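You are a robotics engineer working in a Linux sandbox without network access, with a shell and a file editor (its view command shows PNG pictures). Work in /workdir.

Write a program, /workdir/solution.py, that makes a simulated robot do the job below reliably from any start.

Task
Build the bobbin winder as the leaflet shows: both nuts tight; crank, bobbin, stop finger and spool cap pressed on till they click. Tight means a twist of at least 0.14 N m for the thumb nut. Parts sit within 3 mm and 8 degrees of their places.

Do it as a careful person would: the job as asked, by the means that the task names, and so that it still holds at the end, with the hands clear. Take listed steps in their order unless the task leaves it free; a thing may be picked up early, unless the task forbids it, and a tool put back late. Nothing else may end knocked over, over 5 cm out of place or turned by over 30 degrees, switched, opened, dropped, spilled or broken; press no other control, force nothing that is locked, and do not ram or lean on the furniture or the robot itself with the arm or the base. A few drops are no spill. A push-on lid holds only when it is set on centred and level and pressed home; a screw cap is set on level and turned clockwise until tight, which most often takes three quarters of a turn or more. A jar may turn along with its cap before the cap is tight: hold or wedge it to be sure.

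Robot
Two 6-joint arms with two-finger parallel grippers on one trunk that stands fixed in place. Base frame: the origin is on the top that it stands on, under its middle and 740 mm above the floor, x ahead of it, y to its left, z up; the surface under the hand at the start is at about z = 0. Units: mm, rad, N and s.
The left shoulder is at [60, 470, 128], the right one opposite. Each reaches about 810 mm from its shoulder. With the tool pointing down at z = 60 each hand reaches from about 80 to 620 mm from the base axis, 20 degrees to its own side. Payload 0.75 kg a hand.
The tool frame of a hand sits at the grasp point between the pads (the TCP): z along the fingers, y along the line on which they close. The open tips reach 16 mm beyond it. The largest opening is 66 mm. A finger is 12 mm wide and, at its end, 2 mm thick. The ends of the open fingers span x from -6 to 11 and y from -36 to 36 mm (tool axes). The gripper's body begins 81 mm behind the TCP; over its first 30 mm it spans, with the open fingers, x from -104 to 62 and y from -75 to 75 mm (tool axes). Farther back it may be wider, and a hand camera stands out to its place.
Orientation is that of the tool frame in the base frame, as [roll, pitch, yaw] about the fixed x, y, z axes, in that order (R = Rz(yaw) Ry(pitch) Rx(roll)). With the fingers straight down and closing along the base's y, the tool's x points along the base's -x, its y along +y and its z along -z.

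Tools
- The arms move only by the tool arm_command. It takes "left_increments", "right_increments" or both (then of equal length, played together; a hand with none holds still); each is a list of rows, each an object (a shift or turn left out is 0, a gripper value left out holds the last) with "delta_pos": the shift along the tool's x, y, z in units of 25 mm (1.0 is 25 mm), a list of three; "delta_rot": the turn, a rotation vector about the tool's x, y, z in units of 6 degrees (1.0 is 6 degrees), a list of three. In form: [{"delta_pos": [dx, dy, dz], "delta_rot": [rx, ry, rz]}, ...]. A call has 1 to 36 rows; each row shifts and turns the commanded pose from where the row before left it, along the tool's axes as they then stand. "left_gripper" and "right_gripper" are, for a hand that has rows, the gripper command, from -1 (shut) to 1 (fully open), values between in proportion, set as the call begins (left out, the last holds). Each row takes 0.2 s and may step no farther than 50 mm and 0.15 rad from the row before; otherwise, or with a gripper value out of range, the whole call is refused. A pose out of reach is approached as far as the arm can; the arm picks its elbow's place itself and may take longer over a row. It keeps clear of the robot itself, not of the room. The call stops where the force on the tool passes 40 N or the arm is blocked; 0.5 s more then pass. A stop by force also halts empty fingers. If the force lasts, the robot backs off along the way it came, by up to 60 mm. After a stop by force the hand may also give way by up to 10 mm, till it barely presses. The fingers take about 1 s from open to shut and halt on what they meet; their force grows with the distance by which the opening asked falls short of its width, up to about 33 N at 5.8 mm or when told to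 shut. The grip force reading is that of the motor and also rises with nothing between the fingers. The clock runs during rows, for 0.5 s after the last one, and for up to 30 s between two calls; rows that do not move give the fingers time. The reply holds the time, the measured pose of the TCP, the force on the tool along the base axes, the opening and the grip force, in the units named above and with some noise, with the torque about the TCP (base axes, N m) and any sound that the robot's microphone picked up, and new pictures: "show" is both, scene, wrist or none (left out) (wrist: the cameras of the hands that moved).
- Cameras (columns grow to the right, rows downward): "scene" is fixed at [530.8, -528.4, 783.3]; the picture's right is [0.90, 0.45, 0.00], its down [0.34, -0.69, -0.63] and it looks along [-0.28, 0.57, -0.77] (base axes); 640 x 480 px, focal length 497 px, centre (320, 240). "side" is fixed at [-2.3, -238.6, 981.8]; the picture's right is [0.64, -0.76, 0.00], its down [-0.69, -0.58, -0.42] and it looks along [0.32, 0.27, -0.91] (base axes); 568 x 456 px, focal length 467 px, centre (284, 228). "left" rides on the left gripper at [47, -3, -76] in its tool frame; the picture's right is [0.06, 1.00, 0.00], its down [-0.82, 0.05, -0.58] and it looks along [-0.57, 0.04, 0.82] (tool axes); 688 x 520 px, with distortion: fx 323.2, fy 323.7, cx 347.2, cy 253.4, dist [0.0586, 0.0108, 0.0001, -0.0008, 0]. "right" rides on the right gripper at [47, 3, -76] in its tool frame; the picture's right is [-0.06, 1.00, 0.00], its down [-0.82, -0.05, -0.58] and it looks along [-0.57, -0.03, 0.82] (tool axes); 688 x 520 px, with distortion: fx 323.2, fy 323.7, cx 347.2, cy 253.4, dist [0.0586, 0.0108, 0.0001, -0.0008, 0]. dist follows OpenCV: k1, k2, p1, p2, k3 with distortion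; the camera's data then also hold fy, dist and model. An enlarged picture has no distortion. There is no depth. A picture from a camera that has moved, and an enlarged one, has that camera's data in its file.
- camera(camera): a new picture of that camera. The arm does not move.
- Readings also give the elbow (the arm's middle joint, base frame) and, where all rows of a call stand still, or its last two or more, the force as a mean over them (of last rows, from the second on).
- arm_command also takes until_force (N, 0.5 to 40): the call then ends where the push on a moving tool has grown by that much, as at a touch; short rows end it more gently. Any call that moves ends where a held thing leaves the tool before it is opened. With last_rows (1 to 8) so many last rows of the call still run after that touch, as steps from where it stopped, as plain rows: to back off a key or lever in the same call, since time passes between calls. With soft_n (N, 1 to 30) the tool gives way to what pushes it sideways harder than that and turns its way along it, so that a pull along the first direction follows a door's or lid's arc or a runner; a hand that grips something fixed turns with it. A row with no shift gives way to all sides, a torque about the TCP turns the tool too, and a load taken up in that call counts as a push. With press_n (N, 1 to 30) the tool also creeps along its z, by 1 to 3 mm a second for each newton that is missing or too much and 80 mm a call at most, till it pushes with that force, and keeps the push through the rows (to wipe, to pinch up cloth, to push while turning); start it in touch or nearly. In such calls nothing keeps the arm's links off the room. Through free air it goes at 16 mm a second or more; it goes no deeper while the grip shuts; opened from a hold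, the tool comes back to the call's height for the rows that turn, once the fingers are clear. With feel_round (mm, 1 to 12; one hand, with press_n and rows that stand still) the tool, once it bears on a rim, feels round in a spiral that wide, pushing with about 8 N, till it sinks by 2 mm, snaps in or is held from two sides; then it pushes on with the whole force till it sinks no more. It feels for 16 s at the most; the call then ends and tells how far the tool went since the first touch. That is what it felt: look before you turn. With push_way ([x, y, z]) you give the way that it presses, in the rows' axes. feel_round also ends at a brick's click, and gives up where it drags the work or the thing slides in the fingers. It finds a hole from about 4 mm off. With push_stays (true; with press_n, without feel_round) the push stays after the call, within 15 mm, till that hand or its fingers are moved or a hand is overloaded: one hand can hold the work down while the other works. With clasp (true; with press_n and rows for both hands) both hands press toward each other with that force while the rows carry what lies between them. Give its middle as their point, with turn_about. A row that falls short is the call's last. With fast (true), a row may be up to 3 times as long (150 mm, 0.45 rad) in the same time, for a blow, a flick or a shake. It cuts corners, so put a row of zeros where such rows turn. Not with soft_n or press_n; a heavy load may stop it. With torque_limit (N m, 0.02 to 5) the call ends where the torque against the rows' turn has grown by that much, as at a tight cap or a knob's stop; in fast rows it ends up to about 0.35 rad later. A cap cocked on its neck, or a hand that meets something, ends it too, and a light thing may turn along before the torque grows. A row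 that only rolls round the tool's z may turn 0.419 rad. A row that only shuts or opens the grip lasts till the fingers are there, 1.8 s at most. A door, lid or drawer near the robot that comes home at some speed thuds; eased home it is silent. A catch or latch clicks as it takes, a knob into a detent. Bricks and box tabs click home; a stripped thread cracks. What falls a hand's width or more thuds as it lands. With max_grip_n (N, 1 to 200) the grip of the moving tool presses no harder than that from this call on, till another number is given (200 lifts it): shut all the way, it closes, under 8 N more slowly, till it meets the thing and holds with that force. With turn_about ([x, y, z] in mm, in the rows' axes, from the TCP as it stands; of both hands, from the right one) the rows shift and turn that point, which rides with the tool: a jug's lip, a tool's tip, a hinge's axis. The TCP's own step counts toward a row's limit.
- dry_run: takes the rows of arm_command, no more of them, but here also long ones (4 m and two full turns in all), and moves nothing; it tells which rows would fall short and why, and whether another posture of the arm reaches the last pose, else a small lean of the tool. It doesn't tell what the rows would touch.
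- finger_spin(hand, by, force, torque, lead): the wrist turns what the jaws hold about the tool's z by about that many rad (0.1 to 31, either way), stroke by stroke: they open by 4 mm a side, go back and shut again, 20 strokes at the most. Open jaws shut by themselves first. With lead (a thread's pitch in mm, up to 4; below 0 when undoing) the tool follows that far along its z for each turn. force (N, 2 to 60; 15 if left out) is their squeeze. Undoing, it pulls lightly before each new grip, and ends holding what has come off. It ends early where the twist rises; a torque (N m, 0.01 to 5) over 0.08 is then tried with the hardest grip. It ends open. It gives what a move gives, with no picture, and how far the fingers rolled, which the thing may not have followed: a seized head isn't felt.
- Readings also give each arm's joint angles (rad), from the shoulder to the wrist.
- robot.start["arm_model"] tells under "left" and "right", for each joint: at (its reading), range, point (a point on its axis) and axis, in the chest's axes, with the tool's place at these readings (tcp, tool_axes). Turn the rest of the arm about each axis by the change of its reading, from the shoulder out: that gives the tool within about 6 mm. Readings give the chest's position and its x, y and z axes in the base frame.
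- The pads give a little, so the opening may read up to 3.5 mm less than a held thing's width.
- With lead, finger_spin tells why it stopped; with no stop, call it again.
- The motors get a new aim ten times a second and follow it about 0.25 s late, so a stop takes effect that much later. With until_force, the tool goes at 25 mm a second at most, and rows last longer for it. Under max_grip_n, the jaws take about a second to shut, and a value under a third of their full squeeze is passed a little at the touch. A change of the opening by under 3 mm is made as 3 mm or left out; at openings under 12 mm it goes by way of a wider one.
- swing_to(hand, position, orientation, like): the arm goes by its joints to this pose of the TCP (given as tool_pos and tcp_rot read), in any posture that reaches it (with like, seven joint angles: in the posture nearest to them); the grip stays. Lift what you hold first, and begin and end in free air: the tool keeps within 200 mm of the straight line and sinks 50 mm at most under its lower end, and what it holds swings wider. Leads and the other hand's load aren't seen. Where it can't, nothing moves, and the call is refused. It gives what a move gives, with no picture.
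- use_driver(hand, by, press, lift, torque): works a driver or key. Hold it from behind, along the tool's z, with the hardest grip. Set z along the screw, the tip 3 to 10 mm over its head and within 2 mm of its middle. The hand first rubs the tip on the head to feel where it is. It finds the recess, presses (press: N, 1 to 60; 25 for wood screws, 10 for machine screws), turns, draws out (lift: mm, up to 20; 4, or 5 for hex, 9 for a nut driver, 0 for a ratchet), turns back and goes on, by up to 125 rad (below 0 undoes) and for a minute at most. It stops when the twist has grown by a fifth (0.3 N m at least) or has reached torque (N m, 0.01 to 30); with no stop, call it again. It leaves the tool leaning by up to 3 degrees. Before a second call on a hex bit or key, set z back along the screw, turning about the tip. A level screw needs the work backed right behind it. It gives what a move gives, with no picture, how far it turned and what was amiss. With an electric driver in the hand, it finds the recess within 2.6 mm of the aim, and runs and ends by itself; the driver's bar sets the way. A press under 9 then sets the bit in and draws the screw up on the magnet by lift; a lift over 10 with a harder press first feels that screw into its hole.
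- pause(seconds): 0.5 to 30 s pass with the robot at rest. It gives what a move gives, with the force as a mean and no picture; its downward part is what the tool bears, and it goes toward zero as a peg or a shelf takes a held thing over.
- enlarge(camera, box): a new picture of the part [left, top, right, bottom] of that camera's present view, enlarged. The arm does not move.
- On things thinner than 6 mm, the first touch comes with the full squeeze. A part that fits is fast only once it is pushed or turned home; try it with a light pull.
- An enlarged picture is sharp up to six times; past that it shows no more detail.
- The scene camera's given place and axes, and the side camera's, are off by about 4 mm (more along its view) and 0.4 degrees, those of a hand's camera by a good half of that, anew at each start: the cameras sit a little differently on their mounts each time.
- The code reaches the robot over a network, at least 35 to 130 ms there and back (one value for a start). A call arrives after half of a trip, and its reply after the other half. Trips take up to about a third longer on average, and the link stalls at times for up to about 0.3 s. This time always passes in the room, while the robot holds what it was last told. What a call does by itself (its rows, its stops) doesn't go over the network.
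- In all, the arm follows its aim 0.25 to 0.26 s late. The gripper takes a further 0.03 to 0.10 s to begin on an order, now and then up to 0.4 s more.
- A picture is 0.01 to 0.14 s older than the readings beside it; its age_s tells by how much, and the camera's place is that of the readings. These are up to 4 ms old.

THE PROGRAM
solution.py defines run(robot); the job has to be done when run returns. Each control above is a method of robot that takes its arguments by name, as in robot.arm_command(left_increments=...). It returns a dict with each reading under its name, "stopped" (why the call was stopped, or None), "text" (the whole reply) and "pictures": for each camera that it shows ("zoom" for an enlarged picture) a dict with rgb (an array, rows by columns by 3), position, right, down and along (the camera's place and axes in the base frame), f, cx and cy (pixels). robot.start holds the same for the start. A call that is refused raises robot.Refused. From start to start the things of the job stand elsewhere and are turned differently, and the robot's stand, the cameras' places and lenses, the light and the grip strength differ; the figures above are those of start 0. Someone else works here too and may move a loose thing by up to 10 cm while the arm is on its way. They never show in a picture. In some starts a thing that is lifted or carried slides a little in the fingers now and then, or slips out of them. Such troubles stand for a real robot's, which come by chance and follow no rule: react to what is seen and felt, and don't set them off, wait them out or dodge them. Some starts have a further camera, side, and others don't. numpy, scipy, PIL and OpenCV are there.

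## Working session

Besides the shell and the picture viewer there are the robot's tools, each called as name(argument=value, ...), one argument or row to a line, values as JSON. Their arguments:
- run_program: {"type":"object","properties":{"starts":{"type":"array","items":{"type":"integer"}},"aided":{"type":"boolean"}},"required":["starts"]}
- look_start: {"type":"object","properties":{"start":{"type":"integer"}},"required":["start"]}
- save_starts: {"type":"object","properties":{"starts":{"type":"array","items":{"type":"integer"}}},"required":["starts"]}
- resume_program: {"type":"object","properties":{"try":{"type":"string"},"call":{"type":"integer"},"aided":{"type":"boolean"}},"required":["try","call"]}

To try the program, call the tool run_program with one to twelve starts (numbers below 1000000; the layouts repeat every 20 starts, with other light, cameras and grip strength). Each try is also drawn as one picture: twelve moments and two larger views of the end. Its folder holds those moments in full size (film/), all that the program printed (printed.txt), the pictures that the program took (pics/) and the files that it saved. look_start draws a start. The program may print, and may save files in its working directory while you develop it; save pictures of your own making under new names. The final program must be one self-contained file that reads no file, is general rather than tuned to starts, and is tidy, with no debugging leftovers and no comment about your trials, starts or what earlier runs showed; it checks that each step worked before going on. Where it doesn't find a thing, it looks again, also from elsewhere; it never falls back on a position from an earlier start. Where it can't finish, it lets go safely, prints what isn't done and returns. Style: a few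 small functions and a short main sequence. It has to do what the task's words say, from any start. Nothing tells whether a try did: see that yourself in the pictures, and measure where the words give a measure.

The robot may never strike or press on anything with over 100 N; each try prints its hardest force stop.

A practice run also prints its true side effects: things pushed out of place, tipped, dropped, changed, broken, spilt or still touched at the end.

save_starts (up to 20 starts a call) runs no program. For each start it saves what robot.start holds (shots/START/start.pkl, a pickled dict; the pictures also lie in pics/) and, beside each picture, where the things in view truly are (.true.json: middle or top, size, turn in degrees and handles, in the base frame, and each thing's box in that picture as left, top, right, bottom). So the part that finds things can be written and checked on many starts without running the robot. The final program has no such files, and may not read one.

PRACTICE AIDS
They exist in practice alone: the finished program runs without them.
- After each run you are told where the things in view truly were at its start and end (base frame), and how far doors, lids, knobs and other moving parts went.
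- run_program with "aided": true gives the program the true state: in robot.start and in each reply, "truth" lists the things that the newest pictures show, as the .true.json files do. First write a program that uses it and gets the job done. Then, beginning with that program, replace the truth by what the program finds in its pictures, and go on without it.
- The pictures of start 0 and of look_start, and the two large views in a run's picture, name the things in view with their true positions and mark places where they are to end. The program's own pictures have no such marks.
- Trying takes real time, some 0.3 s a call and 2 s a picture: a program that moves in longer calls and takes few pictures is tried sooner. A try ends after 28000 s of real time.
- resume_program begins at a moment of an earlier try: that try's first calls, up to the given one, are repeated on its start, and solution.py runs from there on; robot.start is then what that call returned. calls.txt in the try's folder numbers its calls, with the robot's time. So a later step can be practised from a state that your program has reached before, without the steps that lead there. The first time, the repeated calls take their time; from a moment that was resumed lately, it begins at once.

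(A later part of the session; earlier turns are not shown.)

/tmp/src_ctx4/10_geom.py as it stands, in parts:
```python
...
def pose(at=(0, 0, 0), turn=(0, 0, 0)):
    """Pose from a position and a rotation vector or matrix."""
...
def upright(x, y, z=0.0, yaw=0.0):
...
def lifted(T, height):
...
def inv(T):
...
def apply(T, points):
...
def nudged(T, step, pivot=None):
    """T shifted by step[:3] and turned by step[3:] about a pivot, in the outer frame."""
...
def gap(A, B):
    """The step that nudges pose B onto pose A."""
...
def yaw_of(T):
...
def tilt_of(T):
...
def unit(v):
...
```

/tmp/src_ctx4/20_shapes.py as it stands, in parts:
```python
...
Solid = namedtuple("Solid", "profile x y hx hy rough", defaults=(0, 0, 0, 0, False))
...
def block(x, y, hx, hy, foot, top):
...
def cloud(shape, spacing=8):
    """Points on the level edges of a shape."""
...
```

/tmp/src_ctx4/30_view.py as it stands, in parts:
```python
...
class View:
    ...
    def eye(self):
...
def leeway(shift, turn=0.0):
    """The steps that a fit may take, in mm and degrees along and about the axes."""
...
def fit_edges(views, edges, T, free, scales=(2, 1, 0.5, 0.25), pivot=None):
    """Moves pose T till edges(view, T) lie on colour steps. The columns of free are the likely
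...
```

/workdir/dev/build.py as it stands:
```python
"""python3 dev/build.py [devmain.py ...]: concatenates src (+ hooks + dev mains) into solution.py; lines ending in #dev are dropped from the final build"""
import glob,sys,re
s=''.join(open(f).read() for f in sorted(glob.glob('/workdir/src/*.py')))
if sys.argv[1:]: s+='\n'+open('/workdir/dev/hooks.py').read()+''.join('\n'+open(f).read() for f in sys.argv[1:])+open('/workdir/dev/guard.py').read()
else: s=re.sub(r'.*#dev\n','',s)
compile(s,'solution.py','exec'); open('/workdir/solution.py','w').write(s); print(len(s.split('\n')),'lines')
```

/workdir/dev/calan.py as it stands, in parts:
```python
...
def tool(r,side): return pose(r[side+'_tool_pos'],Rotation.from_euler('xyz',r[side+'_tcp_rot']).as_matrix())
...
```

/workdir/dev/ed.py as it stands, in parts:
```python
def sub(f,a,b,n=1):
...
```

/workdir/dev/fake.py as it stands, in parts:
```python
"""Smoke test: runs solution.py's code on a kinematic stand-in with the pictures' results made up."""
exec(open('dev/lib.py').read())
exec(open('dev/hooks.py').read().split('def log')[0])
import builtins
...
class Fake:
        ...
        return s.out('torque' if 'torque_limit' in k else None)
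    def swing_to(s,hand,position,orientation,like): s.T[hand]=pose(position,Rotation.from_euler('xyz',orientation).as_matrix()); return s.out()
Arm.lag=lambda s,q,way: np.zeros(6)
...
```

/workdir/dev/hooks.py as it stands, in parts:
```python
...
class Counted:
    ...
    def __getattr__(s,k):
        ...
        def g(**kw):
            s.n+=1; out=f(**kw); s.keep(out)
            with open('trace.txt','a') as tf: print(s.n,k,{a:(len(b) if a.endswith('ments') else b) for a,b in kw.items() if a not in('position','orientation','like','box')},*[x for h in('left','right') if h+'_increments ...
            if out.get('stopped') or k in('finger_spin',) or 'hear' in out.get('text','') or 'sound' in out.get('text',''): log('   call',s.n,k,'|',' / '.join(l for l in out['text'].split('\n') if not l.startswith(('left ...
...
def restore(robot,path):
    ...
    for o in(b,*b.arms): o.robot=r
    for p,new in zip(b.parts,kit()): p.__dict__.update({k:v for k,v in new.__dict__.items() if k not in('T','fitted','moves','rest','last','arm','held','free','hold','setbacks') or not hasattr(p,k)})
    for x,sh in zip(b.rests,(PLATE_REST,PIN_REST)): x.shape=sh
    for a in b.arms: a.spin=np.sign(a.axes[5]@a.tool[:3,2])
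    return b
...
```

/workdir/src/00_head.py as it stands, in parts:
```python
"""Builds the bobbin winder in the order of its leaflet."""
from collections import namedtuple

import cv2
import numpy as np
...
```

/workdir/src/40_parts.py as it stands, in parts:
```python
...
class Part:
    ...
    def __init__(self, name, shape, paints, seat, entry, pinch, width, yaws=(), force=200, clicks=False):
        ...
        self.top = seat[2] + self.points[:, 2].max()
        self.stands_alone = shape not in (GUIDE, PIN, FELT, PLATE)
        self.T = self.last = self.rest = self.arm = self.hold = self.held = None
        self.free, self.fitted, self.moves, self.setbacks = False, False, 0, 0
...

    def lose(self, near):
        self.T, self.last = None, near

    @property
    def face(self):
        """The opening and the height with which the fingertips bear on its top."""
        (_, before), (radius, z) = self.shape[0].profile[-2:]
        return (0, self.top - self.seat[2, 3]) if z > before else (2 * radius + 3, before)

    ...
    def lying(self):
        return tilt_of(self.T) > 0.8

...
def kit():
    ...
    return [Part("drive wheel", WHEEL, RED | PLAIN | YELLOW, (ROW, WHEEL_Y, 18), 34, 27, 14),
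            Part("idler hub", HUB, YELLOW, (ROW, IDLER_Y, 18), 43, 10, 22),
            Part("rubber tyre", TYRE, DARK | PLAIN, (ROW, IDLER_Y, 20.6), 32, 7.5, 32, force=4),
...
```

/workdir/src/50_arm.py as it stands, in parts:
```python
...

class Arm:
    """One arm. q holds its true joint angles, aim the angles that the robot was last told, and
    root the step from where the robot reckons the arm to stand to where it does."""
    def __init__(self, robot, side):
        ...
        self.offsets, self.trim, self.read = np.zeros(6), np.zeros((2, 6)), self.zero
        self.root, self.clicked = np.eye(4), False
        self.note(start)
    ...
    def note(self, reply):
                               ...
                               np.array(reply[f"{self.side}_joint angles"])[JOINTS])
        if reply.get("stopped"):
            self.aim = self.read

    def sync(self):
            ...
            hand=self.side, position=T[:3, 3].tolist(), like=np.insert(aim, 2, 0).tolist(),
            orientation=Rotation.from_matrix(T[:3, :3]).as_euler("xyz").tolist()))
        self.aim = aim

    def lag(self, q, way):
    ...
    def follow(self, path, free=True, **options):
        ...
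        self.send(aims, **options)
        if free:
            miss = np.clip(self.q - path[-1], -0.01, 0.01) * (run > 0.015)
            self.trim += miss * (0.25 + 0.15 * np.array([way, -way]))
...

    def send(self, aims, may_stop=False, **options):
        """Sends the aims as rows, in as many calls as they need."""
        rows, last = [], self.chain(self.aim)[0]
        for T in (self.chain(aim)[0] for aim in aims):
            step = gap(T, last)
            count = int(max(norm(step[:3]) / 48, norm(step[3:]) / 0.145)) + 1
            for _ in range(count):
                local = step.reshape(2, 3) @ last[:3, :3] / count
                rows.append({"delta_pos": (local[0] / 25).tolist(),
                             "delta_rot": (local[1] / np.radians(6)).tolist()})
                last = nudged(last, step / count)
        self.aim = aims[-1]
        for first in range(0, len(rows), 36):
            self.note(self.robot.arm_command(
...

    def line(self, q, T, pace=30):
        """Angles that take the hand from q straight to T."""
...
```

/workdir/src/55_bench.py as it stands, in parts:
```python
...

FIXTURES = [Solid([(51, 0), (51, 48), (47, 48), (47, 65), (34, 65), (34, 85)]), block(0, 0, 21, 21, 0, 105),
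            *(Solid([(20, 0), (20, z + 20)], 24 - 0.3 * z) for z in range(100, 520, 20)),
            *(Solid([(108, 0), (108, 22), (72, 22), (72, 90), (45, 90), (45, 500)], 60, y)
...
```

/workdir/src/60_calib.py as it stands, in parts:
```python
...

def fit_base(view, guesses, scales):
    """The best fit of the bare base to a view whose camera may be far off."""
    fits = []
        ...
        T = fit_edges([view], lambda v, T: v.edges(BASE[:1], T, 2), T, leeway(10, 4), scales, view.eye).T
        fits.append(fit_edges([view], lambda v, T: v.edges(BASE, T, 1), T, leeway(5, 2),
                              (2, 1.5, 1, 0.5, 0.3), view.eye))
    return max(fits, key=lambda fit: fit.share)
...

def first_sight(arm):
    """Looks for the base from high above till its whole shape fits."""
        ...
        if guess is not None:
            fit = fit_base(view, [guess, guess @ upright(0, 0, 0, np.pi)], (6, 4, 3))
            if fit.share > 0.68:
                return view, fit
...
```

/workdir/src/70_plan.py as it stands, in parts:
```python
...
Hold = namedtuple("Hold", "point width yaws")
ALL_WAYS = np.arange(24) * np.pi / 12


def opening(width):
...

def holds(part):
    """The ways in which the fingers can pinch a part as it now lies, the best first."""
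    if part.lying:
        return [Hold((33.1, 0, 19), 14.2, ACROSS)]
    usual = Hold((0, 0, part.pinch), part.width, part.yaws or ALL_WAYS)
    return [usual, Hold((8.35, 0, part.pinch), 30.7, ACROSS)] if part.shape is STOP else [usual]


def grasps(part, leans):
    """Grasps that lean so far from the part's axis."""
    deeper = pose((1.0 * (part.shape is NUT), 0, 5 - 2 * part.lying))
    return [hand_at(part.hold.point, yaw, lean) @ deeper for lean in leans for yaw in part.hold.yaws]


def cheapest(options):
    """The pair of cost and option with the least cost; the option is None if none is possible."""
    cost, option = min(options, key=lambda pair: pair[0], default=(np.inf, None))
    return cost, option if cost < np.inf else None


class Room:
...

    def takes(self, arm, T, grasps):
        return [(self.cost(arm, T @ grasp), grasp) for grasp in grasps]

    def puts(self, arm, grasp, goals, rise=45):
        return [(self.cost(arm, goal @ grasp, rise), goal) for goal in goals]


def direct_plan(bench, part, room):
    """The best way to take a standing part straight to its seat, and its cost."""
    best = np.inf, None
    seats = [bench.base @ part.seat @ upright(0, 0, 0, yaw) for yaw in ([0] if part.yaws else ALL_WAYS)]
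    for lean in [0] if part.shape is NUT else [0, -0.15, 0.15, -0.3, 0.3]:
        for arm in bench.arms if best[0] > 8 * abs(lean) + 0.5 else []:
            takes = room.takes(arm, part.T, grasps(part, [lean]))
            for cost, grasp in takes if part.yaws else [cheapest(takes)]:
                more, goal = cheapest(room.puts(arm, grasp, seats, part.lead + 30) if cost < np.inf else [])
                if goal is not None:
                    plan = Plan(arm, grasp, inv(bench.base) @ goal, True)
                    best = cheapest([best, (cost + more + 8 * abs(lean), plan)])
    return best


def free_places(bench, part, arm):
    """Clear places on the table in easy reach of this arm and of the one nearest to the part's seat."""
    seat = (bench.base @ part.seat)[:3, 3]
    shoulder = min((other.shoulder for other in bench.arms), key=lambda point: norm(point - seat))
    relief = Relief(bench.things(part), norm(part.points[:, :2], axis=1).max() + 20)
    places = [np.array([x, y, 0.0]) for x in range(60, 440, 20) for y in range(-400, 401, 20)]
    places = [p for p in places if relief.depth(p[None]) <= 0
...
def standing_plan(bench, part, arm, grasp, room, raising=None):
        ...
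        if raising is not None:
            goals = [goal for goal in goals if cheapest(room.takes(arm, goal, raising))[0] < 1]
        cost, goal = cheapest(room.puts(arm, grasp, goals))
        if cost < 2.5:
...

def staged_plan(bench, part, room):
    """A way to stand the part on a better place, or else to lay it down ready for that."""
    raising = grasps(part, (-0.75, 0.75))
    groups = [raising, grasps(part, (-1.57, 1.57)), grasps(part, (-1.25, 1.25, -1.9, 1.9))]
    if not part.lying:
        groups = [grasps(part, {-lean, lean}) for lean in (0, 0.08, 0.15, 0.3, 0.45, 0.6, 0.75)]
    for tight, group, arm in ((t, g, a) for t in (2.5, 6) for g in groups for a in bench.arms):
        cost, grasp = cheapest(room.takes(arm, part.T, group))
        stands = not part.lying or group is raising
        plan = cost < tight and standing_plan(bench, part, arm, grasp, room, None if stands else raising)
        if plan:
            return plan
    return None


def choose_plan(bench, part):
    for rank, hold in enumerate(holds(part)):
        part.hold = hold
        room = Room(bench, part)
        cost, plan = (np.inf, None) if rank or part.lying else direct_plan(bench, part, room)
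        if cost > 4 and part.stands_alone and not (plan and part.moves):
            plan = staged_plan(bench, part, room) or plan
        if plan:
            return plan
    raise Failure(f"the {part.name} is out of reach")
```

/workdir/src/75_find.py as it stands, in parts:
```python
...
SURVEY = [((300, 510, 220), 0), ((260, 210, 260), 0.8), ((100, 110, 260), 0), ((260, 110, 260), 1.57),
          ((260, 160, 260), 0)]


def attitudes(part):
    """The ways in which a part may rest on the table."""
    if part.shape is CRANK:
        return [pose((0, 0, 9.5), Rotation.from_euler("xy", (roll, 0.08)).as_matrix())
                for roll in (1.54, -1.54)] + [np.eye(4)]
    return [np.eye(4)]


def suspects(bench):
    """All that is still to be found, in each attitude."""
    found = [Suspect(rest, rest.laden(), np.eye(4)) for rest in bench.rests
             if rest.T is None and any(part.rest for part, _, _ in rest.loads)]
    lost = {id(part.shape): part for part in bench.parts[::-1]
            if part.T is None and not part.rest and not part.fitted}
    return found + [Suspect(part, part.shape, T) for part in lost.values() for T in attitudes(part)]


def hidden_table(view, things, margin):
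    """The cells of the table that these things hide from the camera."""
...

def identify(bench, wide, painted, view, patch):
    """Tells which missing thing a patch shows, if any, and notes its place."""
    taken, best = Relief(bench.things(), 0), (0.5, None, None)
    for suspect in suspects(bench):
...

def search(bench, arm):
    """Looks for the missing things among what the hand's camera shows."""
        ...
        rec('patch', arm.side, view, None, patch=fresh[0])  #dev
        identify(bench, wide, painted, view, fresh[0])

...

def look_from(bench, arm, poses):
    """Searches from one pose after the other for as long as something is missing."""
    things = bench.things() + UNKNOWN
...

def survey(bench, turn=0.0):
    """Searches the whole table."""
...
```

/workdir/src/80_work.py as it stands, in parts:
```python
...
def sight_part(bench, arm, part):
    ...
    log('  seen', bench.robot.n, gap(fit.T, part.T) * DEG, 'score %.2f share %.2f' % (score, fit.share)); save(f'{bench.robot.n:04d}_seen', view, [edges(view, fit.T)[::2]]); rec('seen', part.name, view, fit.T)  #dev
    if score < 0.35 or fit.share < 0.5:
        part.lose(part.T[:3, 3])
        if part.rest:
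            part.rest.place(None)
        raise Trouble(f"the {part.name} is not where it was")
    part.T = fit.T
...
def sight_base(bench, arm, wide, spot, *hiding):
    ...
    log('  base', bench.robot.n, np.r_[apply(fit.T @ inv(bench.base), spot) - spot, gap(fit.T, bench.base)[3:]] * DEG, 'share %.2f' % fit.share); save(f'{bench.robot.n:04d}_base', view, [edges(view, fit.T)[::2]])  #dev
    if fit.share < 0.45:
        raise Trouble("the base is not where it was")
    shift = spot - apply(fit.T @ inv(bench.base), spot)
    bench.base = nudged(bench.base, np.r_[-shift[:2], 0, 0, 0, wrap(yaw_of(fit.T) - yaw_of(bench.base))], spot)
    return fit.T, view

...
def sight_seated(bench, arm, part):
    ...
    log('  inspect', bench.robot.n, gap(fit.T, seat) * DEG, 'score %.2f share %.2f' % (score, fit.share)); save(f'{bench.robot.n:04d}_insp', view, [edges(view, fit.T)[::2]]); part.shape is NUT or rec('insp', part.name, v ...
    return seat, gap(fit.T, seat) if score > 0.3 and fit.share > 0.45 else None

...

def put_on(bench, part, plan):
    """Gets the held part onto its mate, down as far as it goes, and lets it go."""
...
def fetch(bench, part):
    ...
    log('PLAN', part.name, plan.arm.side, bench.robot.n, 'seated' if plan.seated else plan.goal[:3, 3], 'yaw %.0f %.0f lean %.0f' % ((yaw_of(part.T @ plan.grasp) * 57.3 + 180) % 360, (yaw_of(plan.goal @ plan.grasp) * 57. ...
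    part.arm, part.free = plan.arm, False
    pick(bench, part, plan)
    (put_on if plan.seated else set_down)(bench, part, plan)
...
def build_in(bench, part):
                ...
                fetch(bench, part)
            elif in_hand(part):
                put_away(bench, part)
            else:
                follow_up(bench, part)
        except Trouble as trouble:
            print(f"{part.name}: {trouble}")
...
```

```bash
cd /workdir; cp -r src /tmp/src_ctx6; cat > /tmp/e.py <<'E'
exec(open('dev/ed.py').read())
# arm: falling short
sub('50','''        if reply.get("stopped"):
            self.aim = self.read
''','''        if "out of reach" in reply.get("text", ""):
            self.aim, self.adrift = self.read - self.lag(self.q, 0), True
            log('   SHORT', self.robot.n, [l for l in reply['text'].split('\\n') if 'out of reach' in l])  #dev
        if reply.get("stopped"):
            self.aim = self.read
''')
sub('50','self.root, self.clicked = np.eye(4), False','self.root, self.clicked, self.adrift = np.eye(4), False, False')
sub('50','''as_euler("xyz").tolist()))
        self.aim = aim
''','''as_euler("xyz").tolist()))
        self.aim, self.adrift = aim, False
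''')
sub('50','''        if free:
            miss =''','''        if free and self.adrift:
            self.sync()
        elif free:
            miss =''')
between('50','    def send(self, aims','    def line(self','''    def rows(self, aims):
        """The rows that lead from the present aim through these."""
        rows, last = [], self.chain(self.aim)[0]
        for T in (self.chain(aim)[0] for aim in aims):
            step = gap(T, last)
            count = int(max(norm(step[:3]) / 48, norm(step[3:]) / 0.145)) + 1
            for _ in range(count):
                local = step.reshape(2, 3) @ last[:3, :3] / count
                rows.append({"delta_pos": (local[0] / 25).tolist(),
                             "delta_rot": (local[1] / np.radians(6)).tolist()})
                last = nudged(last, step / count)
        return rows

    def send(self, aims, may_stop=False, **options):
        """Sends the aims as rows, in as many calls as they need."""
        rows, self.aim = self.rows(aims), aims[-1]
        for first in range(0, len(rows), 36):
            self.note(self.robot.arm_command(
                **{f"{self.side}_increments": rows[first:first + 36]}, **options))
            if self.reply["stopped"] and not may_stop:
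                raise Trouble(self.reply["stopped"])

    def admits(self, T):
        """Whether the robot lets the hand come to T, and a little nearer to its own shoulder."""
        inward = (self.shoulder - T[:3, 3]) * (1, 1, 0)
        if norm(inward) > 260:
            return True
        q = self.solve(pose(6 * unit(inward)) @ T, self.posture(T)) - self.offsets
        poses = [self.chain(self.aim + share * (q - self.aim))[0] for share in np.linspace(0, 1, 5)]
        rows = [row(a, gap(b, a)) for a, b in zip(poses, poses[1:])]
        return "body" not in self.robot.dry_run(**{f"{self.side}_increments": rows})["text"]

''')
sub('50','''                local = step.reshape(2, 3) @ last[:3, :3] / count
                rows.append({"delta_pos": (local[0] / 25).tolist(),
                             "delta_rot": (local[1] / np.radians(6)).tolist()})
''','''                rows.append(row(last, step / count))
''')
between('50','    def rows(self, aims)','        for first in range','''    def send(self, aims, may_stop=False, **options):
        """Sends the aims as rows, in as many calls as they need."""
        rows, last = [], self.chain(self.aim)[0]
        for T in (self.chain(aim)[0] for aim in aims):
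            step = gap(T, last)
            count = int(max(norm(step[:3]) / 48, norm(step[3:]) / 0.145)) + 1
            for _ in range(count):
                rows.append(row(last, step / count))
                last = nudged(last, step / count)
        self.aim = aims[-1]
''')
sub('50','''class Arm:
''','''def row(T, step):
    """The row of a command that nudges the hand on from T."""
    shift, turn = step.reshape(2, 3) @ T[:3, :3]
    return {"delta_pos": (shift / 25).tolist(), "delta_rot": (turn / np.radians(6)).tolist()}


class Arm:
''')
sub('55','''block(0, 0, 21, 21, 0, 105),
            *(Solid([(20, 0), (20, z + 20)], 24 - 0.3 * z)''','''block(0, 0, 28, 28, 0, 105),
            *(Solid([(28, 0), (28, z + 20)], 24 - 0.3 * z)''')
sub('dev/hooks.py',"            with open('trace.txt'","            if k=='dry_run': log('   dry',s.n,out['text'][:90]); return out\n            with open('trace.txt'")
sub('dev/hooks.py',"a.spin=np.sign(a.axes[5]@a.tool[:3,2])","a.spin=np.sign(a.axes[5]@a.tool[:3,2]); a.adrift=False")
sub('dev/lib.py',"a.spin=np.sign(a.axes[5]@a.tool[:3,2])","a.spin=np.sign(a.axes[5]@a.tool[:3,2]); a.adrift=False")
sub('40','(ROW, IDLER_Y, 18), 43, 10, 22)','(ROW, IDLER_Y, 18), 43, 12, 22)')
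E
python3 /tmp/e.py; cat dev/t_plan.py
```

```text
"""random displacements of each part by up to 100 mm: is there a plan?"""
__name__='x'
exec(open('dev/fake.py').read())
rng=np.random.default_rng(int(sys.argv[1])); bad=n=0
def log(*a): pass
for k in map(int,sys.argv[2:]):
  for rep in range(2):
    b=layout(k)
    for p in b.parts:
        T0=p.T
        if not p.rest:
            R=Relief(b.things(p),12)
            for _ in range(50):
                a=rng.uniform(0,6.3); T=nudged(T0,np.r_[np.array([np.cos(a),np.sin(a),0])*rng.uniform(60,100),0,0,rng.uniform(-.5,.5)])
                if R.depth(apply(T,p.points)*(1,1,0))<=0 and -30<T[0,3]<520 and abs(T[1,3])<560: p.T=T; break
        at=p.T[:2,3].round(); n+=1
        try:
            import io,contextlib
            with contextlib.redirect_stdout(io.StringIO()) as o: build_in(b,p)
            if o.getvalue(): print(k,at,o.getvalue().split('\n')[0])
        except Failure as e: print(k,'FAIL',at,e,o.getvalue().split('\n')[0],flush=True); bad+=1; p.fitted=True; p.arm=None
print(bad,'of',n)
```

```bash
cd /workdir; cat > /tmp/e.py <<'E'
exec(open('dev/ed.py').read())
sub('00','from collections import namedtuple\n','from collections import namedtuple\nfrom itertools import islice\n')
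sub('40','shape not in (GUIDE, PIN, FELT, PLATE)','shape not in (GUIDE, PIN)')
sub('40','self.T = self.last = self.rest = self.arm = self.hold = self.held = None','self.T = self.last = self.rest = self.arm = self.hold = self.held = self.plan = None')
between('70','def holds(part)','def cheapest','''def holds(part):
    """The ways in which the fingers can pinch a part as it now lies, the best first."""
    usual = Hold((0, 0, part.pinch), part.width, ALONG if part.lying else part.yaws or ALL_WAYS)
    if part.shape is STOP:
        return [usual, Hold((8.35, 0, part.pinch), 30.7, ACROSS)][part.lying:]
    return [Hold((33.1, 0, 19), 14.2, ACROSS) if part.shape is CRANK and part.lying else usual]


def grasps(part, leans):
    """Grasps that lean so far from the part's axis, none deeper than the table allows."""
    found = []
    for grasp in (hand_at(part.hold.point, yaw, lean) for lean in leans for yaw in part.hold.yaws):
        hand = part.T @ grasp
        space = (apply(hand, FINGER[:2])[:, 2].min() - 0.3) / max(-hand[2, 2], 0.3)
        found.append(grasp @ pose((1.0 * (part.shape is NUT), 0, min(5 - 2 * part.lying, space))))
    return found


''')
sub('40','return tilt_of(self.T) > 0.8','return int(tilt_of(self.T) > 0.8)')
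between('70','    def takes(self','def free_places','''    def takes(self, arm, T, grasps):
        """The costs and grasps with which the arm can take a part at T, the easiest first."""
        options = sorted(((self.cost(arm, T @ grasp), grasp) for grasp in grasps), key=lambda pair: pair[0])
        return ((cost, grasp) for cost, grasp in options if cost < np.inf and arm.admits(T @ grasp))

    def take(self, arm, T, grasps):
        return next(self.takes(arm, T, grasps), (np.inf, None))

    def put(self, arm, grasp, goals, rise=45):
        return cheapest((self.cost(arm, goal @ grasp, rise), goal) for goal in goals)


def direct_plan(bench, part, room):
    """The best way to take a part straight to its seat, and its cost."""
    best = np.inf, None
    yaws = ALONG if part.shape is GUIDE else [0] if part.yaws else ALL_WAYS
    seats = [bench.base @ part.seat @ upright(0, 0, 0, yaw) for yaw in yaws]
    for lean in RAISING if part.lying else [0] if part.shape is NUT else [0, -0.15, 0.15, -0.3, 0.3]:
        for arm in bench.arms if best[0] > 8 * abs(lean) + 0.5 else []:
            for cost, grasp in islice(room.takes(arm, part.T, grasps(part, [lean])), 2 if part.yaws else 1):
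                more, goal = room.put(arm, grasp, seats, part.lead + 30)
                if goal is not None:
                    plan = Plan(arm, grasp, inv(bench.base) @ goal, True)
                    best = cheapest([best, (cost + more + 8 * abs(lean), plan)])
    return best


''')
sub('70','ALL_WAYS = np.arange(24) * np.pi / 12\n','ALL_WAYS = np.arange(24) * np.pi / 12\nRAISING = -0.75, 0.75  # the leans with which a part can be both taken lying and put upright\n')
sub('70','if cheapest(room.takes(arm, goal, raising))[0] < 1]','if room.take(arm, goal, raising)[0] < 1]')
sub('70','cost, goal = cheapest(room.puts(arm, grasp, goals))','cost, goal = room.put(arm, grasp, goals)')
between('70','def staged_plan',None,'''def staged_plan(bench, part, room):
    """A way to stand the part on a better place, or else to lay it down ready for raising."""
    raising = grasps(part, RAISING)
    if part.lying:
        groups = [raising] * part.stands_alone + [grasps(part, (-1.57, 1.57)), grasps(part, (-1.25, 1.25, -1.9, 1.9))]
    else:
        groups = [grasps(part, {-lean, lean}) for lean in (0, 0.08, 0.15, 0.3, 0.45, 0.6, 0.75)]
    for tight, group, arm in ((t, g, a) for t in (2.5, 6) for g in groups for a in bench.arms):
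        cost, grasp = room.take(arm, part.T, group)
        stands = not part.lying or group is raising
        plan = cost < tight and standing_plan(bench, part, arm, grasp, room, None if stands else raising)
        if plan:
            return plan
    return None


def choose_plan(bench, part):
    """Straight to the seat where that is easy, else by way of a free place."""
    part.T = lifted(part.T, max(-apply(part.T, part.points)[:, 2].min(), 0))
    for rank, hold in enumerate(holds(part)):
        part.hold = hold
        room = Room(bench, part)
        indirect = rank or part.lying and part.stands_alone
        cost, plan = (np.inf, None) if indirect else direct_plan(bench, part, room)
        if plan is None or cost > 4 and not (part.rest or part.lying or part.moves):
            plan = staged_plan(bench, part, room) or plan
        if plan:
            return plan
    raise Failure(f"the {part.name} is out of reach")
''')
# finding
between('75','def attitudes','def hidden_table','''def attitudes(part):
    """The ways in which a part may rest on the table. Only the crank lies unless it has fallen."""
    turns = [(0, 0)] * part.stands_alone
    if part.shape is CRANK or part.last is not None:
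        turns += next((sides for shape, sides in SIDES if shape is part.shape), [])
    turns = [Rotation.from_euler("xy", turn).as_matrix() for turn in turns]
    return [pose((0, 0, max(-(part.points @ turn[2]).min(), 0)), turn) for turn in turns]


def suspects(bench):
    """All that is still to be found, in each attitude."""
    found = [Suspect(rest, rest.laden(), np.eye(4)) for rest in bench.rests if rest.T is None]
    lost = {id(part.shape): part for part in bench.parts[::-1]
            if part.T is None and not part.rest and not part.fitted}
    return found + [Suspect(part, part.shape, T) for part in lost.values() for T in attitudes(part)]


''')
sub('75','''          ((260, 160, 260), 0)]
''','''          ((260, 160, 260), 0)]
# The roll and pitch with which parts lie on their sides.
SIDES = [(CRANK, [(1.54, 0.08), (-1.54, 0.08)]), (STOP, [(1.57, 0.17), (-1.57, 0.17)]),
         (SPINDLE, [(0, 1.57), (0, 1.77)]), *((shape, [(0, 1.57)]) for shape in (BOBBIN, GUIDE, PIN, SPOOL))]
''')
sub('75','def identify(bench, wide, painted, view, patch):','def identify(bench, wide, painted, view, patch, least):')
sub('75','(0.5, None, None)','(least, None, None)')
sub('75','def search(bench, arm):','def search(bench, arm, least):')
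sub('75','identify(bench, wide, painted, view, fresh[0])','identify(bench, wide, painted, view, fresh[0], least)')
sub('75','''def look_from(bench, arm, poses):
    """Searches from one pose after the other for as long as something is missing."""''','''def look_from(bench, arm, poses, least):
    """Searches from one pose after the other for as long as something is missing. A thing is
    taken as found where it matches at least so well."""''')
sub('75','            search(bench, arm)','            search(bench, arm, least)')
between('75','def survey(',None,'''def survey(bench):
    """Searches the whole table, if need be again from other sides and less strictly."""
    for turn, least in ((0, 0.5), (0.6, 0.41), (-0.6, 0.35)):
        for arm in bench.arms:
            poses = [hand_at((x, y * arm.sign, z - 80 * abs(turn)), (yaw + turn) * arm.sign, 0.5)
                     for (x, y, z), yaw in SURVEY]
            look_from(bench, arm, poses, least)


def look_round(bench, spot):
    """Searches round a spot on the table from several sides."""
    arm = min(bench.arms, key=lambda arm: norm(arm.shoulder - spot))
    ways = [[arm.viewpoint(spot, 270, yaw * arm.sign, lean) for lean in (0.4, 0.1, -0.2, -0.5, 0.7)]
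            for yaw in (0, -1.57, 1.57, -0.8, 0.8, -2.4)]
    ways = [[T for T in way if arm.posture(T) is not None][:1] for way in ways]
    look_from(bench, arm, sum(ways, [])[:4], 0.43)


def find(bench, part):
    """Makes sure that the part's place is known: searches where it was last, then all over."""
    if part.T is None and part.last is not None:
        look_round(bench, part.last * (1, 1, 0))
    if part.T is None:
        survey(bench)
    if part.T is None and part.rest:
        part.rest = None
        find(bench, part)
    if part.T is None:
        raise Failure(f"the {part.name} was not found")
''')
sub('80','''    if score < 0.35 or fit.share < 0.5:
        part.lose(part.T[:3, 3])
        if part.rest:
            part.rest.place(None)
''','''    if score + fit.share < 0.88:
        part.lose(part.T[:3, 3])
''')
sub('40','''    def lose(self, near):
        self.T, self.last = None, near
''','''    def lose(self, near):
        """It is not where it was. Its rest may have been moved with it, unless that was tried."""
        if self.rest and self.last is not None and norm(near - self.last) < 15:
            self.rest = None
        if self.rest:
            self.rest.place(None)
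        self.T, self.last = None, near
''')
sub('80','if score > 0.3 and fit.share > 0.45 else None','if score + fit.share > 0.92 else None')
sub('80','''    if fit.share < 0.45:
        raise Trouble("the base''','''    if fit.share < 0.45:
        arm.rise(100, 20)
        found = first_sight(arm, edges, 0.56)[1].T
        bench.base = upright(*found[:2, 3], 0, yaw_of(found))
        raise Trouble("the base''')
sub('60','''def fit_base(view, guesses, scales):
    """The best fit of the bare base to a view whose camera may be far off."""''','''def bare_base(view, T):
    return view.edges(BASE, T, 1)


def fit_base(view, guesses, scales, edges=bare_base):
    """The best fit of the base to a view whose camera may be far off."""''')
sub('60','''fit_edges([view], lambda v, T: v.edges(BASE, T, 1), T, leeway(5, 2),
                              (2, 1.5, 1, 0.5, 0.3), view.eye))''','''fit_edges([view], edges, T, leeway(5, 2), (2, 1.5, 1, 0.5, 0.3), view.eye))''')
sub('60','def first_sight(arm):','def first_sight(arm, edges=bare_base, least=0.68):')
sub('60','''np.pi)], (6, 4, 3))
            if fit.share > 0.68:''','''np.pi)], (6, 4, 3), edges)
            if fit.share > least:''')
# engaging
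between('80','def put_on(','# ----','''def slide_down(arm, part, seated):
    """Takes the started part down its mate, and tells whether it kept on it."""
    if part.shape is NUT:
        arm.rest()
        arm.roll(WIND - arm.wrist, 0.2, torque_limit=0.05)
    else:
        arm.go(lifted(seated, -1), pace=4, free=False)
        engage.st('down lead %.1f' % part.lead)  #dev
    return norm(gap(arm.hand @ part.held, seated @ part.held)[:2]) < 4


def put_on(bench, part, plan):
    """Gets the held part onto its mate, down as far as it goes, and lets it go."""
    arm = plan.arm
    arm.clicked = False
    for attempt in range(6):
        seated = line_up(bench, part, plan)
        if engage(arm, part, seated, attempt >= 2) and slide_down(arm, part, seated):
            break
        arm.rise(max(seated[2, 3] + part.lead - arm.hand[2, 3], 0) + 14, 4)
        arm.sync()
    else:
        raise Trouble(f"the {part.name} would not go on")
    arm.rest()
    arm.grip(part.width + 6 if part.shape is NUT else opening(part.width))
    part.free = True

''')
sub('80','    part.arm, part.free = plan.arm, False\n','    part.plan, part.arm, part.free = plan, plan.arm, False\n')
sub('80','''            elif in_hand(part):
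                put_away(bench, part)
            else:
                follow_up(bench, part)
''','''            elif not in_hand(part):
                follow_up(bench, part)
            elif part.plan.seated and not part.stands_alone and part.setbacks < 4:
                put_on(bench, part, part.plan)
            else:
                put_away(bench, part)
''')
sub('dev/fake.py',"    def swing_to(","    def dry_run(s,**k): return dict(text='')\n    def swing_to(")
sub('dev/hooks.py',"'hold','setbacks')","'hold','setbacks','plan')")
E
python3 /tmp/e.py; export OMP_NUM_THREADS=1; python3 -W ignore - <<'E'
exec(open('dev/lib.py').read())
for p in kit():
    p.last=np.zeros(3)
    print(p.name,[ (round(T[2,3],1)) for T in attitudes(p)])
E
(python3 -W ignore dev/fake.py 0 2 4 6 8 10 12 14 16 18 > /tmp/f0.txt &  python3 -W ignore dev/fake.py 1 3 5 7 9 11 13 15 17 19 > /tmp/f1.txt; wait); cat /tmp/f0.txt /tmp/f1.txt | grep -v "PLAN crank" | cut -c1-120
```

```text
drive wheel [np.float64(-0.0)]
idler hub [np.float64(0.0)]
rubber tyre [np.float64(0.0)]
spindle [np.float64(0.0), np.float64(8.4), np.float64(10.9)]
bridge plate [np.float64(-0.0)]
thumb nut [np.float64(0.0)]
thumb nut [np.float64(0.0)]
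bobbin [np.float64(0.0), np.float64(10.0)]
crank [np.float64(0.0), np.float64(9.0), np.float64(9.0)]
stop finger [np.float64(0.0), np.float64(6.9), np.float64(6.9)]
thread guide [np.float64(3.1)]
spool pin [np.float64(2.1)]
felt pad [np.float64(-0.0)]
thread spool [np.float64(-0.0), np.float64(14.5)]
spool cap [np.float64(0.0)]
layout 0 [220.24 -17.32]
    PLAN spool cap right 433 seated yaw 95 75 lean 9
  calls 471 clock 608 cpu 18
layout 2 [ 231.26 -119.43]
    PLAN spindle left 66 [140. -60.   0.] yaw 306 285 lean -0
    PLAN bobbin left 243 seated yaw 294 285 lean 9
  calls 491 clock 629 cpu 19
layout 4 [175.8   30.49]
    PLAN thumb nut right 112 [ 140. -220.    0.] yaw 45 75 lean 5
    PLAN spool cap right 473 seated yaw 296 270 lean 17
  calls 511 clock 648 cpu 18
layout 6 [171.2  -18.05]
  calls 469 clock 592 cpu 16
layout 8 [124.99 -66.84]
    PLAN thumb nut right 172 [ 180. -220.    0.] yaw 21 75 lean 9
  calls 513 clock 650 cpu 17
layout 10 [270.05  31.39]
    PLAN thumb nut right 168 [180.  60.   0.] yaw 41 90 lean -0
    PLAN spool cap left 452 seated yaw 305 300 lean 17
  calls 488 clock 613 cpu 18
layout 12 [271.93 -69.69]
  calls 470 clock 591 cpu 15
layout 14 [167.32  30.15]
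    PLAN stop finger right 309 [60. 80.  0.] yaw 4 90 lean 5
    PLAN stop finger right 330 seated yaw 180 0 lean 9
    PLAN spool cap right 452 seated yaw 229 75 lean 17
  calls 490 clock 628 cpu 17
layout 16 [213.96  80.9 ]
    PLAN thumb nut right 168 [120.  60.   0.] yaw 54 90 lean -0
    PLAN stop finger left 353 seated yaw 128 0 lean 9
    PLAN spool cap right 473 [120.  60.   0.] yaw 42 90 lean -0
  calls 534 clock 680 cpu 21
layout 18 [222.04 -21.8 ]
    PLAN spool cap right 452 seated yaw 20 75 lean 9
  calls 490 clock 624 cpu 19
layout 1 [266.37  30.73]
    PLAN thumb nut right 168 [180.  60.   0.] yaw 46 75 lean -0
    PLAN bobbin right 245 seated yaw 209 270 lean 9
    PLAN spool cap right 453 [160.  60.   0.] yaw 34 75 lean -0
  calls 514 clock 656 cpu 23
layout 3 [271.66 -68.01]
  calls 469 clock 595 cpu 17
layout 5 [269.33 -68.07]
  calls 469 clock 589 cpu 17
layout 7 [274.9   33.39]
    PLAN thumb nut right 168 [180.  60.   0.] yaw 37 90 lean -0
    PLAN stop finger right 330 seated yaw 113 0 lean 9
    PLAN spool cap left 452 seated yaw 308 300 lean 17
  calls 488 clock 618 cpu 20
layout 9 [218.62 -71.86]
    PLAN drive wheel right 0 seated yaw 217 60 lean 9
  calls 470 clock 605 cpu 17
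layout 11 [218.02  31.01]
    PLAN spool cap left 431 seated yaw 280 300 lean 17
  calls 467 clock 585 cpu 16
layout 13 [217.71 -18.98]
    PLAN spool cap right 433 seated yaw 52 75 lean 9
  calls 471 clock 604 cpu 17
layout 15 [222.96 -17.04]
    PLAN idler hub left 22 seated yaw 255 285 lean 9
    PLAN spool cap right 456 seated yaw 37 75 lean 9
  calls 494 clock 639 cpu 18
layout 17 [220.    80.95]
    PLAN thumb nut right 168 [120.  60.   0.] yaw 53 90 lean -0
    PLAN stop finger left 351 seated yaw 29 0 lean 17
    PLAN spool cap right 473 [120.  60.   0.] yaw 47 90 lean -0
  calls 534 clock 678 cpu 23
layout 19 [269.9   27.43]
    PLAN thumb nut right 112 [ 360. -100.    0.] yaw 40 60 lean 17
    PLAN spool cap right 453 [180.  60.   0.] yaw 16 90 lean -0
  calls 514 clock 650 cpu 23
```

```bash
cd /workdir; python3 - <<'E'
exec(open('dev/ed.py').read())
sub('75','max(-(part.points @ turn[2]).min(), 0)), turn)','max(-(cloud(part.shape, 2) @ turn[2]).min(), 0)), turn)')
E
cat > dev/m_drop.py <<'E'
# dev: lets parts fall on purpose, to practise the recovery
DROPS={3:.8,4:0,10:0,11:0,12:0,13:.8,9:1.2,7:1.3}
_pick=pick
def pick(bench,part,plan):
    _pick(bench,part,plan); k=bench.parts.index(part); arm=plan.arm
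    if k in DROPS and plan.seated:
        tilt=DROPS.pop(k); place=free_places(bench,part,arm)
        place=min(place[::2],key=lambda p:norm(p-part.T[:3,3])+3*max(110-Relief.far(bench,p),0))
        T=pose(gap(pose(place),part.T)[:3]*(1,1,0))@arm.hand
        if tilt:
            ways=[nudged(lifted(T,25),np.r_[0,0,0,s*tilt*T[:3,i]],apply(T,TIP)) for i in(0,1) for s in(1,-1)]
            ways=[W for W in ways if arm.posture(W) is not None and Relief(bench.things(part),4).depth(apply(W,hand_cloud(40)))<-3]
            T=ways[0] if ways else T
        travel(arm,T,bench.things(part),apply(part.held,part.points))
        arm.grip(min(arm.width+14,66)); log('DROPPED',part.name,bench.robot.n,arm.tips); raise Trouble('dropped')
def far(bench,p): return min(norm((apply(T,cloud(s,20))-p)[:,:2],axis=1).min() for s,T in bench.things()[1:])
Relief.far=staticmethod(far)
def build(bench):
    if bench.base is None:
        for arm in bench.arms: park(arm)
        bench.base, bench.leaflet = calibrate(bench.arms)
        survey(bench); checkpoint(bench,'found')
    for k in(3,4,7,9,10,11,12,13):
        part=bench.parts[k]
        try: build_in(bench,part)
        except Failure as e:
            log('FAILED',e); attempt(withdraw,bench,part.arm or bench.arms[0]); part.arm=part.held=None
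            if part.T is None: part.fitted=True
        checkpoint(bench,str(k))
E
python3 dev/build.py dev/m_drop.py; python3 -W ignore dev/smoke.py
```

```text
1897 lines
Stopped: the base was not found
Not fitted: drive wheel, idler hub, rubber tyre, spindle, bridge plate, thumb nut, thumb nut, bobbin, crank, stop finger, thread guide, spool pin, felt pad, thread spool, spool cap
START 10:53:07
FAILED 24 the base was not found
END 0.0
```

run_program(
  starts=[8,11,3,6],
)

```text
start 8: the program ran to its end; ended at 342 s after 198 calls; force stops 0; side effects: winder bridge is still touched; picture: runs/037_start8/film.png
truly, at the start (base frame, mm): drive wheel middle [53.0, -250.0, 24.0], turned -92.0 degrees; idler hub middle [-11.0, 125.0, 7.0], turned 114.0 degrees; rubber tyre middle [123.0, 199.0, 5.0], turned -122.0 degrees; spindle middle [165.0, -240.0, 23.0], turned 83.0 degrees; bridge plate middle [273.0, -24.0, 16.0], turned -90.0 degrees; spool pin middle [220.0, 139.0, 49.0], turned -78.0 degrees; felt pad middle [198.0, 241.0, 20.0], turned -78.0 degrees; thread spool middle [314.0, 106.0, 26.0], turned 155.0 degrees; thread guide middle [209.0, 190.0, 32.0], turned -78.0 degrees; thumb nut middle [284.0, -337.0, 7.0], turned 31.0 degrees; thumb nut middle [170.0, -411.0, 7.0], turned 6.0 degrees; crank middle [396.0, -403.0, 8.0], turned 165.0 degrees; bobbin middle [92.0, 315.0, 6.0], turned -126.0 degrees; stop finger middle [324.0, -217.0, 6.0], turned 155.0 degrees; spool cap middle [338.0, -3.0, 6.0], turned -117.0 degrees; bridge rest middle [273.0, -23.0, 6.0], turned -90.0 degrees
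truly, at the end (base frame, mm): drive wheel middle [53.0, -250.0, 24.0], turned -92.0 degrees; idler hub middle [-11.0, 125.0, 7.0], turned 114.0 degrees; rubber tyre middle [123.0, 199.0, 5.0], turned -122.0 degrees; spindle middle [106.0, -46.0, 41.0], turned -151.0 degrees; bridge plate middle [273.0, -25.0, 36.0], turned -90.0 degrees; spool pin middle [220.0, 139.0, 49.0], turned -78.0 degrees; felt pad middle [198.0, 241.0, 20.0], turned -78.0 degrees; thread spool middle [314.0, 106.0, 26.0], turned 155.0 degrees; thread guide middle [209.0, 190.0, 32.0], turned -78.0 degrees; thumb nut middle [284.0, -337.0, 7.0], turned 31.0 degrees; thumb nut middle [170.0, -411.0, 7.0], turned 6.0 degrees; crank middle [396.0, -403.0, 8.0], turned 165.0 degrees; bobbin middle [92.0, 315.0, 6.0], turned -126.0 degrees; stop finger middle [324.0, -217.0, 6.0], turned 155.0 degrees; spool cap middle [338.0, -3.0, 6.0], turned -117.0 degrees; bridge rest middle [272.0, -23.0, 6.0], turned -90.0 degrees
spindle: dropped

start 11: the program ran to its end; ended at 1445 s after 997 calls; force stops 0; side effects: none; picture: runs/037_start11/film.png
truly, at the start (base frame, mm): drive wheel middle [90.0, -244.0, 24.0], turned -91.0 degrees; idler hub middle [290.0, 375.0, 7.0], turned -45.0 degrees; rubber tyre middle [121.0, 211.0, 5.0], turned -144.0 degrees; spindle middle [200.0, 403.0, 23.0], turned -134.0 degrees; bridge plate middle [324.0, 68.0, 16.0], turned -101.0 degrees; spool pin middle [411.0, 136.0, 49.0], turned -92.0 degrees; felt pad middle [415.0, 240.0, 20.0], turned -92.0 degrees; thread spool middle [290.0, 254.0, 26.0], turned 37.0 degrees; thread guide middle [413.0, 188.0, 32.0], turned -92.0 degrees; thumb nut middle [267.0, -144.0, 7.0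], turned -52.0 degrees; thumb nut middle [312.0, -329.0, 7.0], turned 73.0 degrees; crank middle [403.0, -162.0, 8.0], turned -131.0 degrees; bobbin middle [124.0, 340.0, 6.0], turned 27.0 degrees; stop finger middle [256.0, -200.0, 6.0], turned -84.0 degrees; spool cap middle [170.0, -156.0, 6.0], turned 10.0 degrees; pin rest middle [413.0, 188.0, 13.0], turned -92.0 degrees
truly, at the end (base frame, mm): drive wheel middle [90.0, -244.0, 24.0], turned -91.0 degrees; idler hub middle [290.0, 375.0, 7.0], turned -45.0 degrees; rubber tyre middle [121.0, 211.0, 5.0], turned -144.0 degrees; spindle middle [206.0, 54.0, 41.0], turned 5.0 degrees; bridge plate middle [206.0, 11.0, 38.0], turned -89.0 degrees; spool pin middle [237.0, 125.0, 57.0], turned -138.0 degrees; felt pad middle [238.0, 125.0, 32.0], turned 165.0 degrees; thread spool middle [237.0, 125.0, 60.0], turned 59.0 degrees; thread guide middle [427.0, 424.0, 3.0], turned 33.0 degrees; thumb nut middle [267.0, -144.0, 7.0], turned -52.0 degrees; thumb nut middle [312.0, -329.0, 7.0], turned 73.0 degrees; crank middle [403.0, -162.0, 8.0], turned -131.0 degrees; bobbin middle [206.0, 54.0, 56.0], turned -48.0 degrees; stop finger middle [234.0, 54.0, 56.0], turned -95.0 degrees; spool cap middle [170.0, -156.0, 6.0], turned 10.0 degrees; pin rest middle [420.0, 192.0, 13.0], turned -89.0 degrees
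spindle: dropped
bridge plate: dropped
bobbin: dropped
stop finger: dropped
thread guide: dropped
thread guide: the fingers missed the thread guide
thread guide: the fingers missed the thread guide
thread guide: the fingers missed the thread guide
thread guide: the fingers missed the thread guide
thread guide: the fingers missed the thread guide
thread guide: the fingers missed the thread guide
thread guide: the fingers did not get to the thread guide
thread guide: the fingers missed the thread guide
thread guide: the fingers missed the thread guide
thread guide: the fingers missed the thread guide
thread guide: the fingers missed the thread guide
spool pin: dropped
felt pad: dropped
thread spool: dropped
Not fitted: drive wheel, idler hub, rubber tyre, thumb nut, thumb nut, crank, thread guide, spool cap

start 3: the program ran to its end; ended at 235 s after 139 calls; force stops 0; side effects: winder bridge is still touched; picture: runs/037_start3/film.png
truly, at the start (base frame, mm): drive wheel middle [445.0, -398.0, 24.0], turned -63.0 degrees; idler hub middle [469.0, 110.0, 7.0], turned -45.0 degrees; rubber tyre middle [179.0, 83.0, 5.0], turned -136.0 degrees; spindle middle [328.0, 304.0, 23.0], turned -13.0 degrees; bridge plate middle [406.0, -43.0, 16.0], turned -90.0 degrees; spool pin middle [407.0, 93.0, 49.0], turned -85.0 degrees; felt pad middle [398.0, 197.0, 20.0], turned -85.0 degrees; thread spool middle [123.0, -12.0, 26.0], turned 86.0 degrees; thread guide middle [403.0, 145.0, 32.0], turned -85.0 degrees; thumb nut middle [231.0, -403.0, 7.0], turned -140.0 degrees; thumb nut middle [390.0, -325.0, 7.0], turned 85.0 degrees; crank middle [92.0, -240.0, 8.0], turned -53.0 degrees; bobbin middle [371.0, -164.0, 6.0], turned 36.0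 degrees; stop finger middle [259.0, -286.0, 6.0], turned 79.0 degrees; spool cap middle [447.0, -267.0, 6.0], turned 103.0 degrees; pin rest middle [403.0, 145.0, 13.0], turned -85.0 degrees
truly, at the end (base frame, mm): drive wheel middle [445.0, -398.0, 24.0], turned -63.0 degrees; idler hub middle [469.0, 110.0, 7.0], turned -45.0 degrees; rubber tyre middle [179.0, 83.0, 5.0], turned -136.0 degrees; spindle middle [83.0, 39.0, 9.0], turned 30.0 degrees; bridge plate middle [402.0, -43.0, 36.0], turned -90.0 degrees; spool pin middle [407.0, 93.0, 49.0], turned -85.0 degrees; felt pad middle [398.0, 197.0, 20.0], turned -85.0 degrees; thread spool middle [123.0, -12.0, 26.0], turned 86.0 degrees; thread guide middle [403.0, 145.0, 32.0], turned -85.0 degrees; thumb nut middle [231.0, -403.0, 7.0], turned -140.0 degrees; thumb nut middle [390.0, -325.0, 7.0], turned 85.0 degrees; crank middle [92.0, -240.0, 8.0], turned -53.0 degrees; bobbin middle [371.0, -164.0, 6.0], turned 36.0 degrees; stop finger middle [259.0, -286.0, 6.0], turned 79.0 degrees; spool cap middle [447.0, -267.0, 6.0], turned 103.0 degrees; bridge rest middle [404.0, -42.0, 6.0], turned -90.0 degrees
spindle: dropped

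start 6: the program ran to its end; ended at 369 s after 226 calls; force stops 0; side effects: winder bridge is still touched; picture: runs/037_start6/film.png
truly, at the start (base frame, mm): drive wheel middle [200.0, -366.0, 24.0], turned 61.0 degrees; idler hub middle [250.0, 251.0, 7.0], turned -20.0 degrees; rubber tyre middle [206.0, 186.0, 5.0], turned 107.0 degrees; spindle middle [397.0, 27.0, 23.0], turned -168.0 degrees; bridge plate middle [291.0, -60.0, 16.0], turned -76.0 degrees; spool pin middle [304.0, 76.0, 49.0], turned -86.0 degrees; felt pad middle [296.0, 180.0, 20.0], turned -86.0 degrees; thread spool middle [85.0, 149.0, 26.0], turned -137.0 degrees; thread guide middle [300.0, 128.0, 32.0], turned -86.0 degrees; thumb nut middle [385.0, -180.0, 7.0], turned -36.0 degrees; thumb nut middle [259.0, -215.0, 7.0], turned 132.0 degrees; crank middle [348.0, -355.0, 8.0], turned -112.0 degrees; bobbin middle [304.0, 237.0, 6.0], turned 50.0 degrees; stop finger middle [255.0, -297.0, 6.0], turned -87.0 degrees; spool cap middle [373.0, 104.0, 6.0], turned -149.0 degrees; pin rest middle [300.0, 128.0, 13.0], turned -86.0 degrees
truly, at the end (base frame, mm): drive wheel middle [200.0, -366.0, 24.0], turned 61.0 degrees; idler hub middle [250.0, 251.0, 7.0], turned -20.0 degrees; rubber tyre middle [206.0, 186.0, 5.0], turned 107.0 degrees; spindle middle [156.0, 4.0, 41.0], turned -148.0 degrees; bridge plate middle [291.0, -61.0, 36.0], turned -76.0 degrees; spool pin middle [304.0, 76.0, 49.0], turned -86.0 degrees; felt pad middle [296.0, 180.0, 20.0], turned -86.0 degrees; thread spool middle [85.0, 149.0, 26.0], turned -137.0 degrees; thread guide middle [300.0, 128.0, 32.0], turned -86.0 degrees; thumb nut middle [385.0, -180.0,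 7.0], turned -36.0 degrees; thumb nut middle [259.0, -215.0, 7.0], turned 132.0 degrees; crank middle [348.0, -355.0, 8.0], turned -112.0 degrees; bobbin middle [304.0, 237.0, 6.0], turned 50.0 degrees; stop finger middle [255.0, -297.0, 6.0], turned -87.0 degrees; spool cap middle [373.0, 104.0, 6.0], turned -149.0 degrees; bridge rest middle [291.0, -59.0, 6.0], turned -76.0 degrees
spindle: dropped
```

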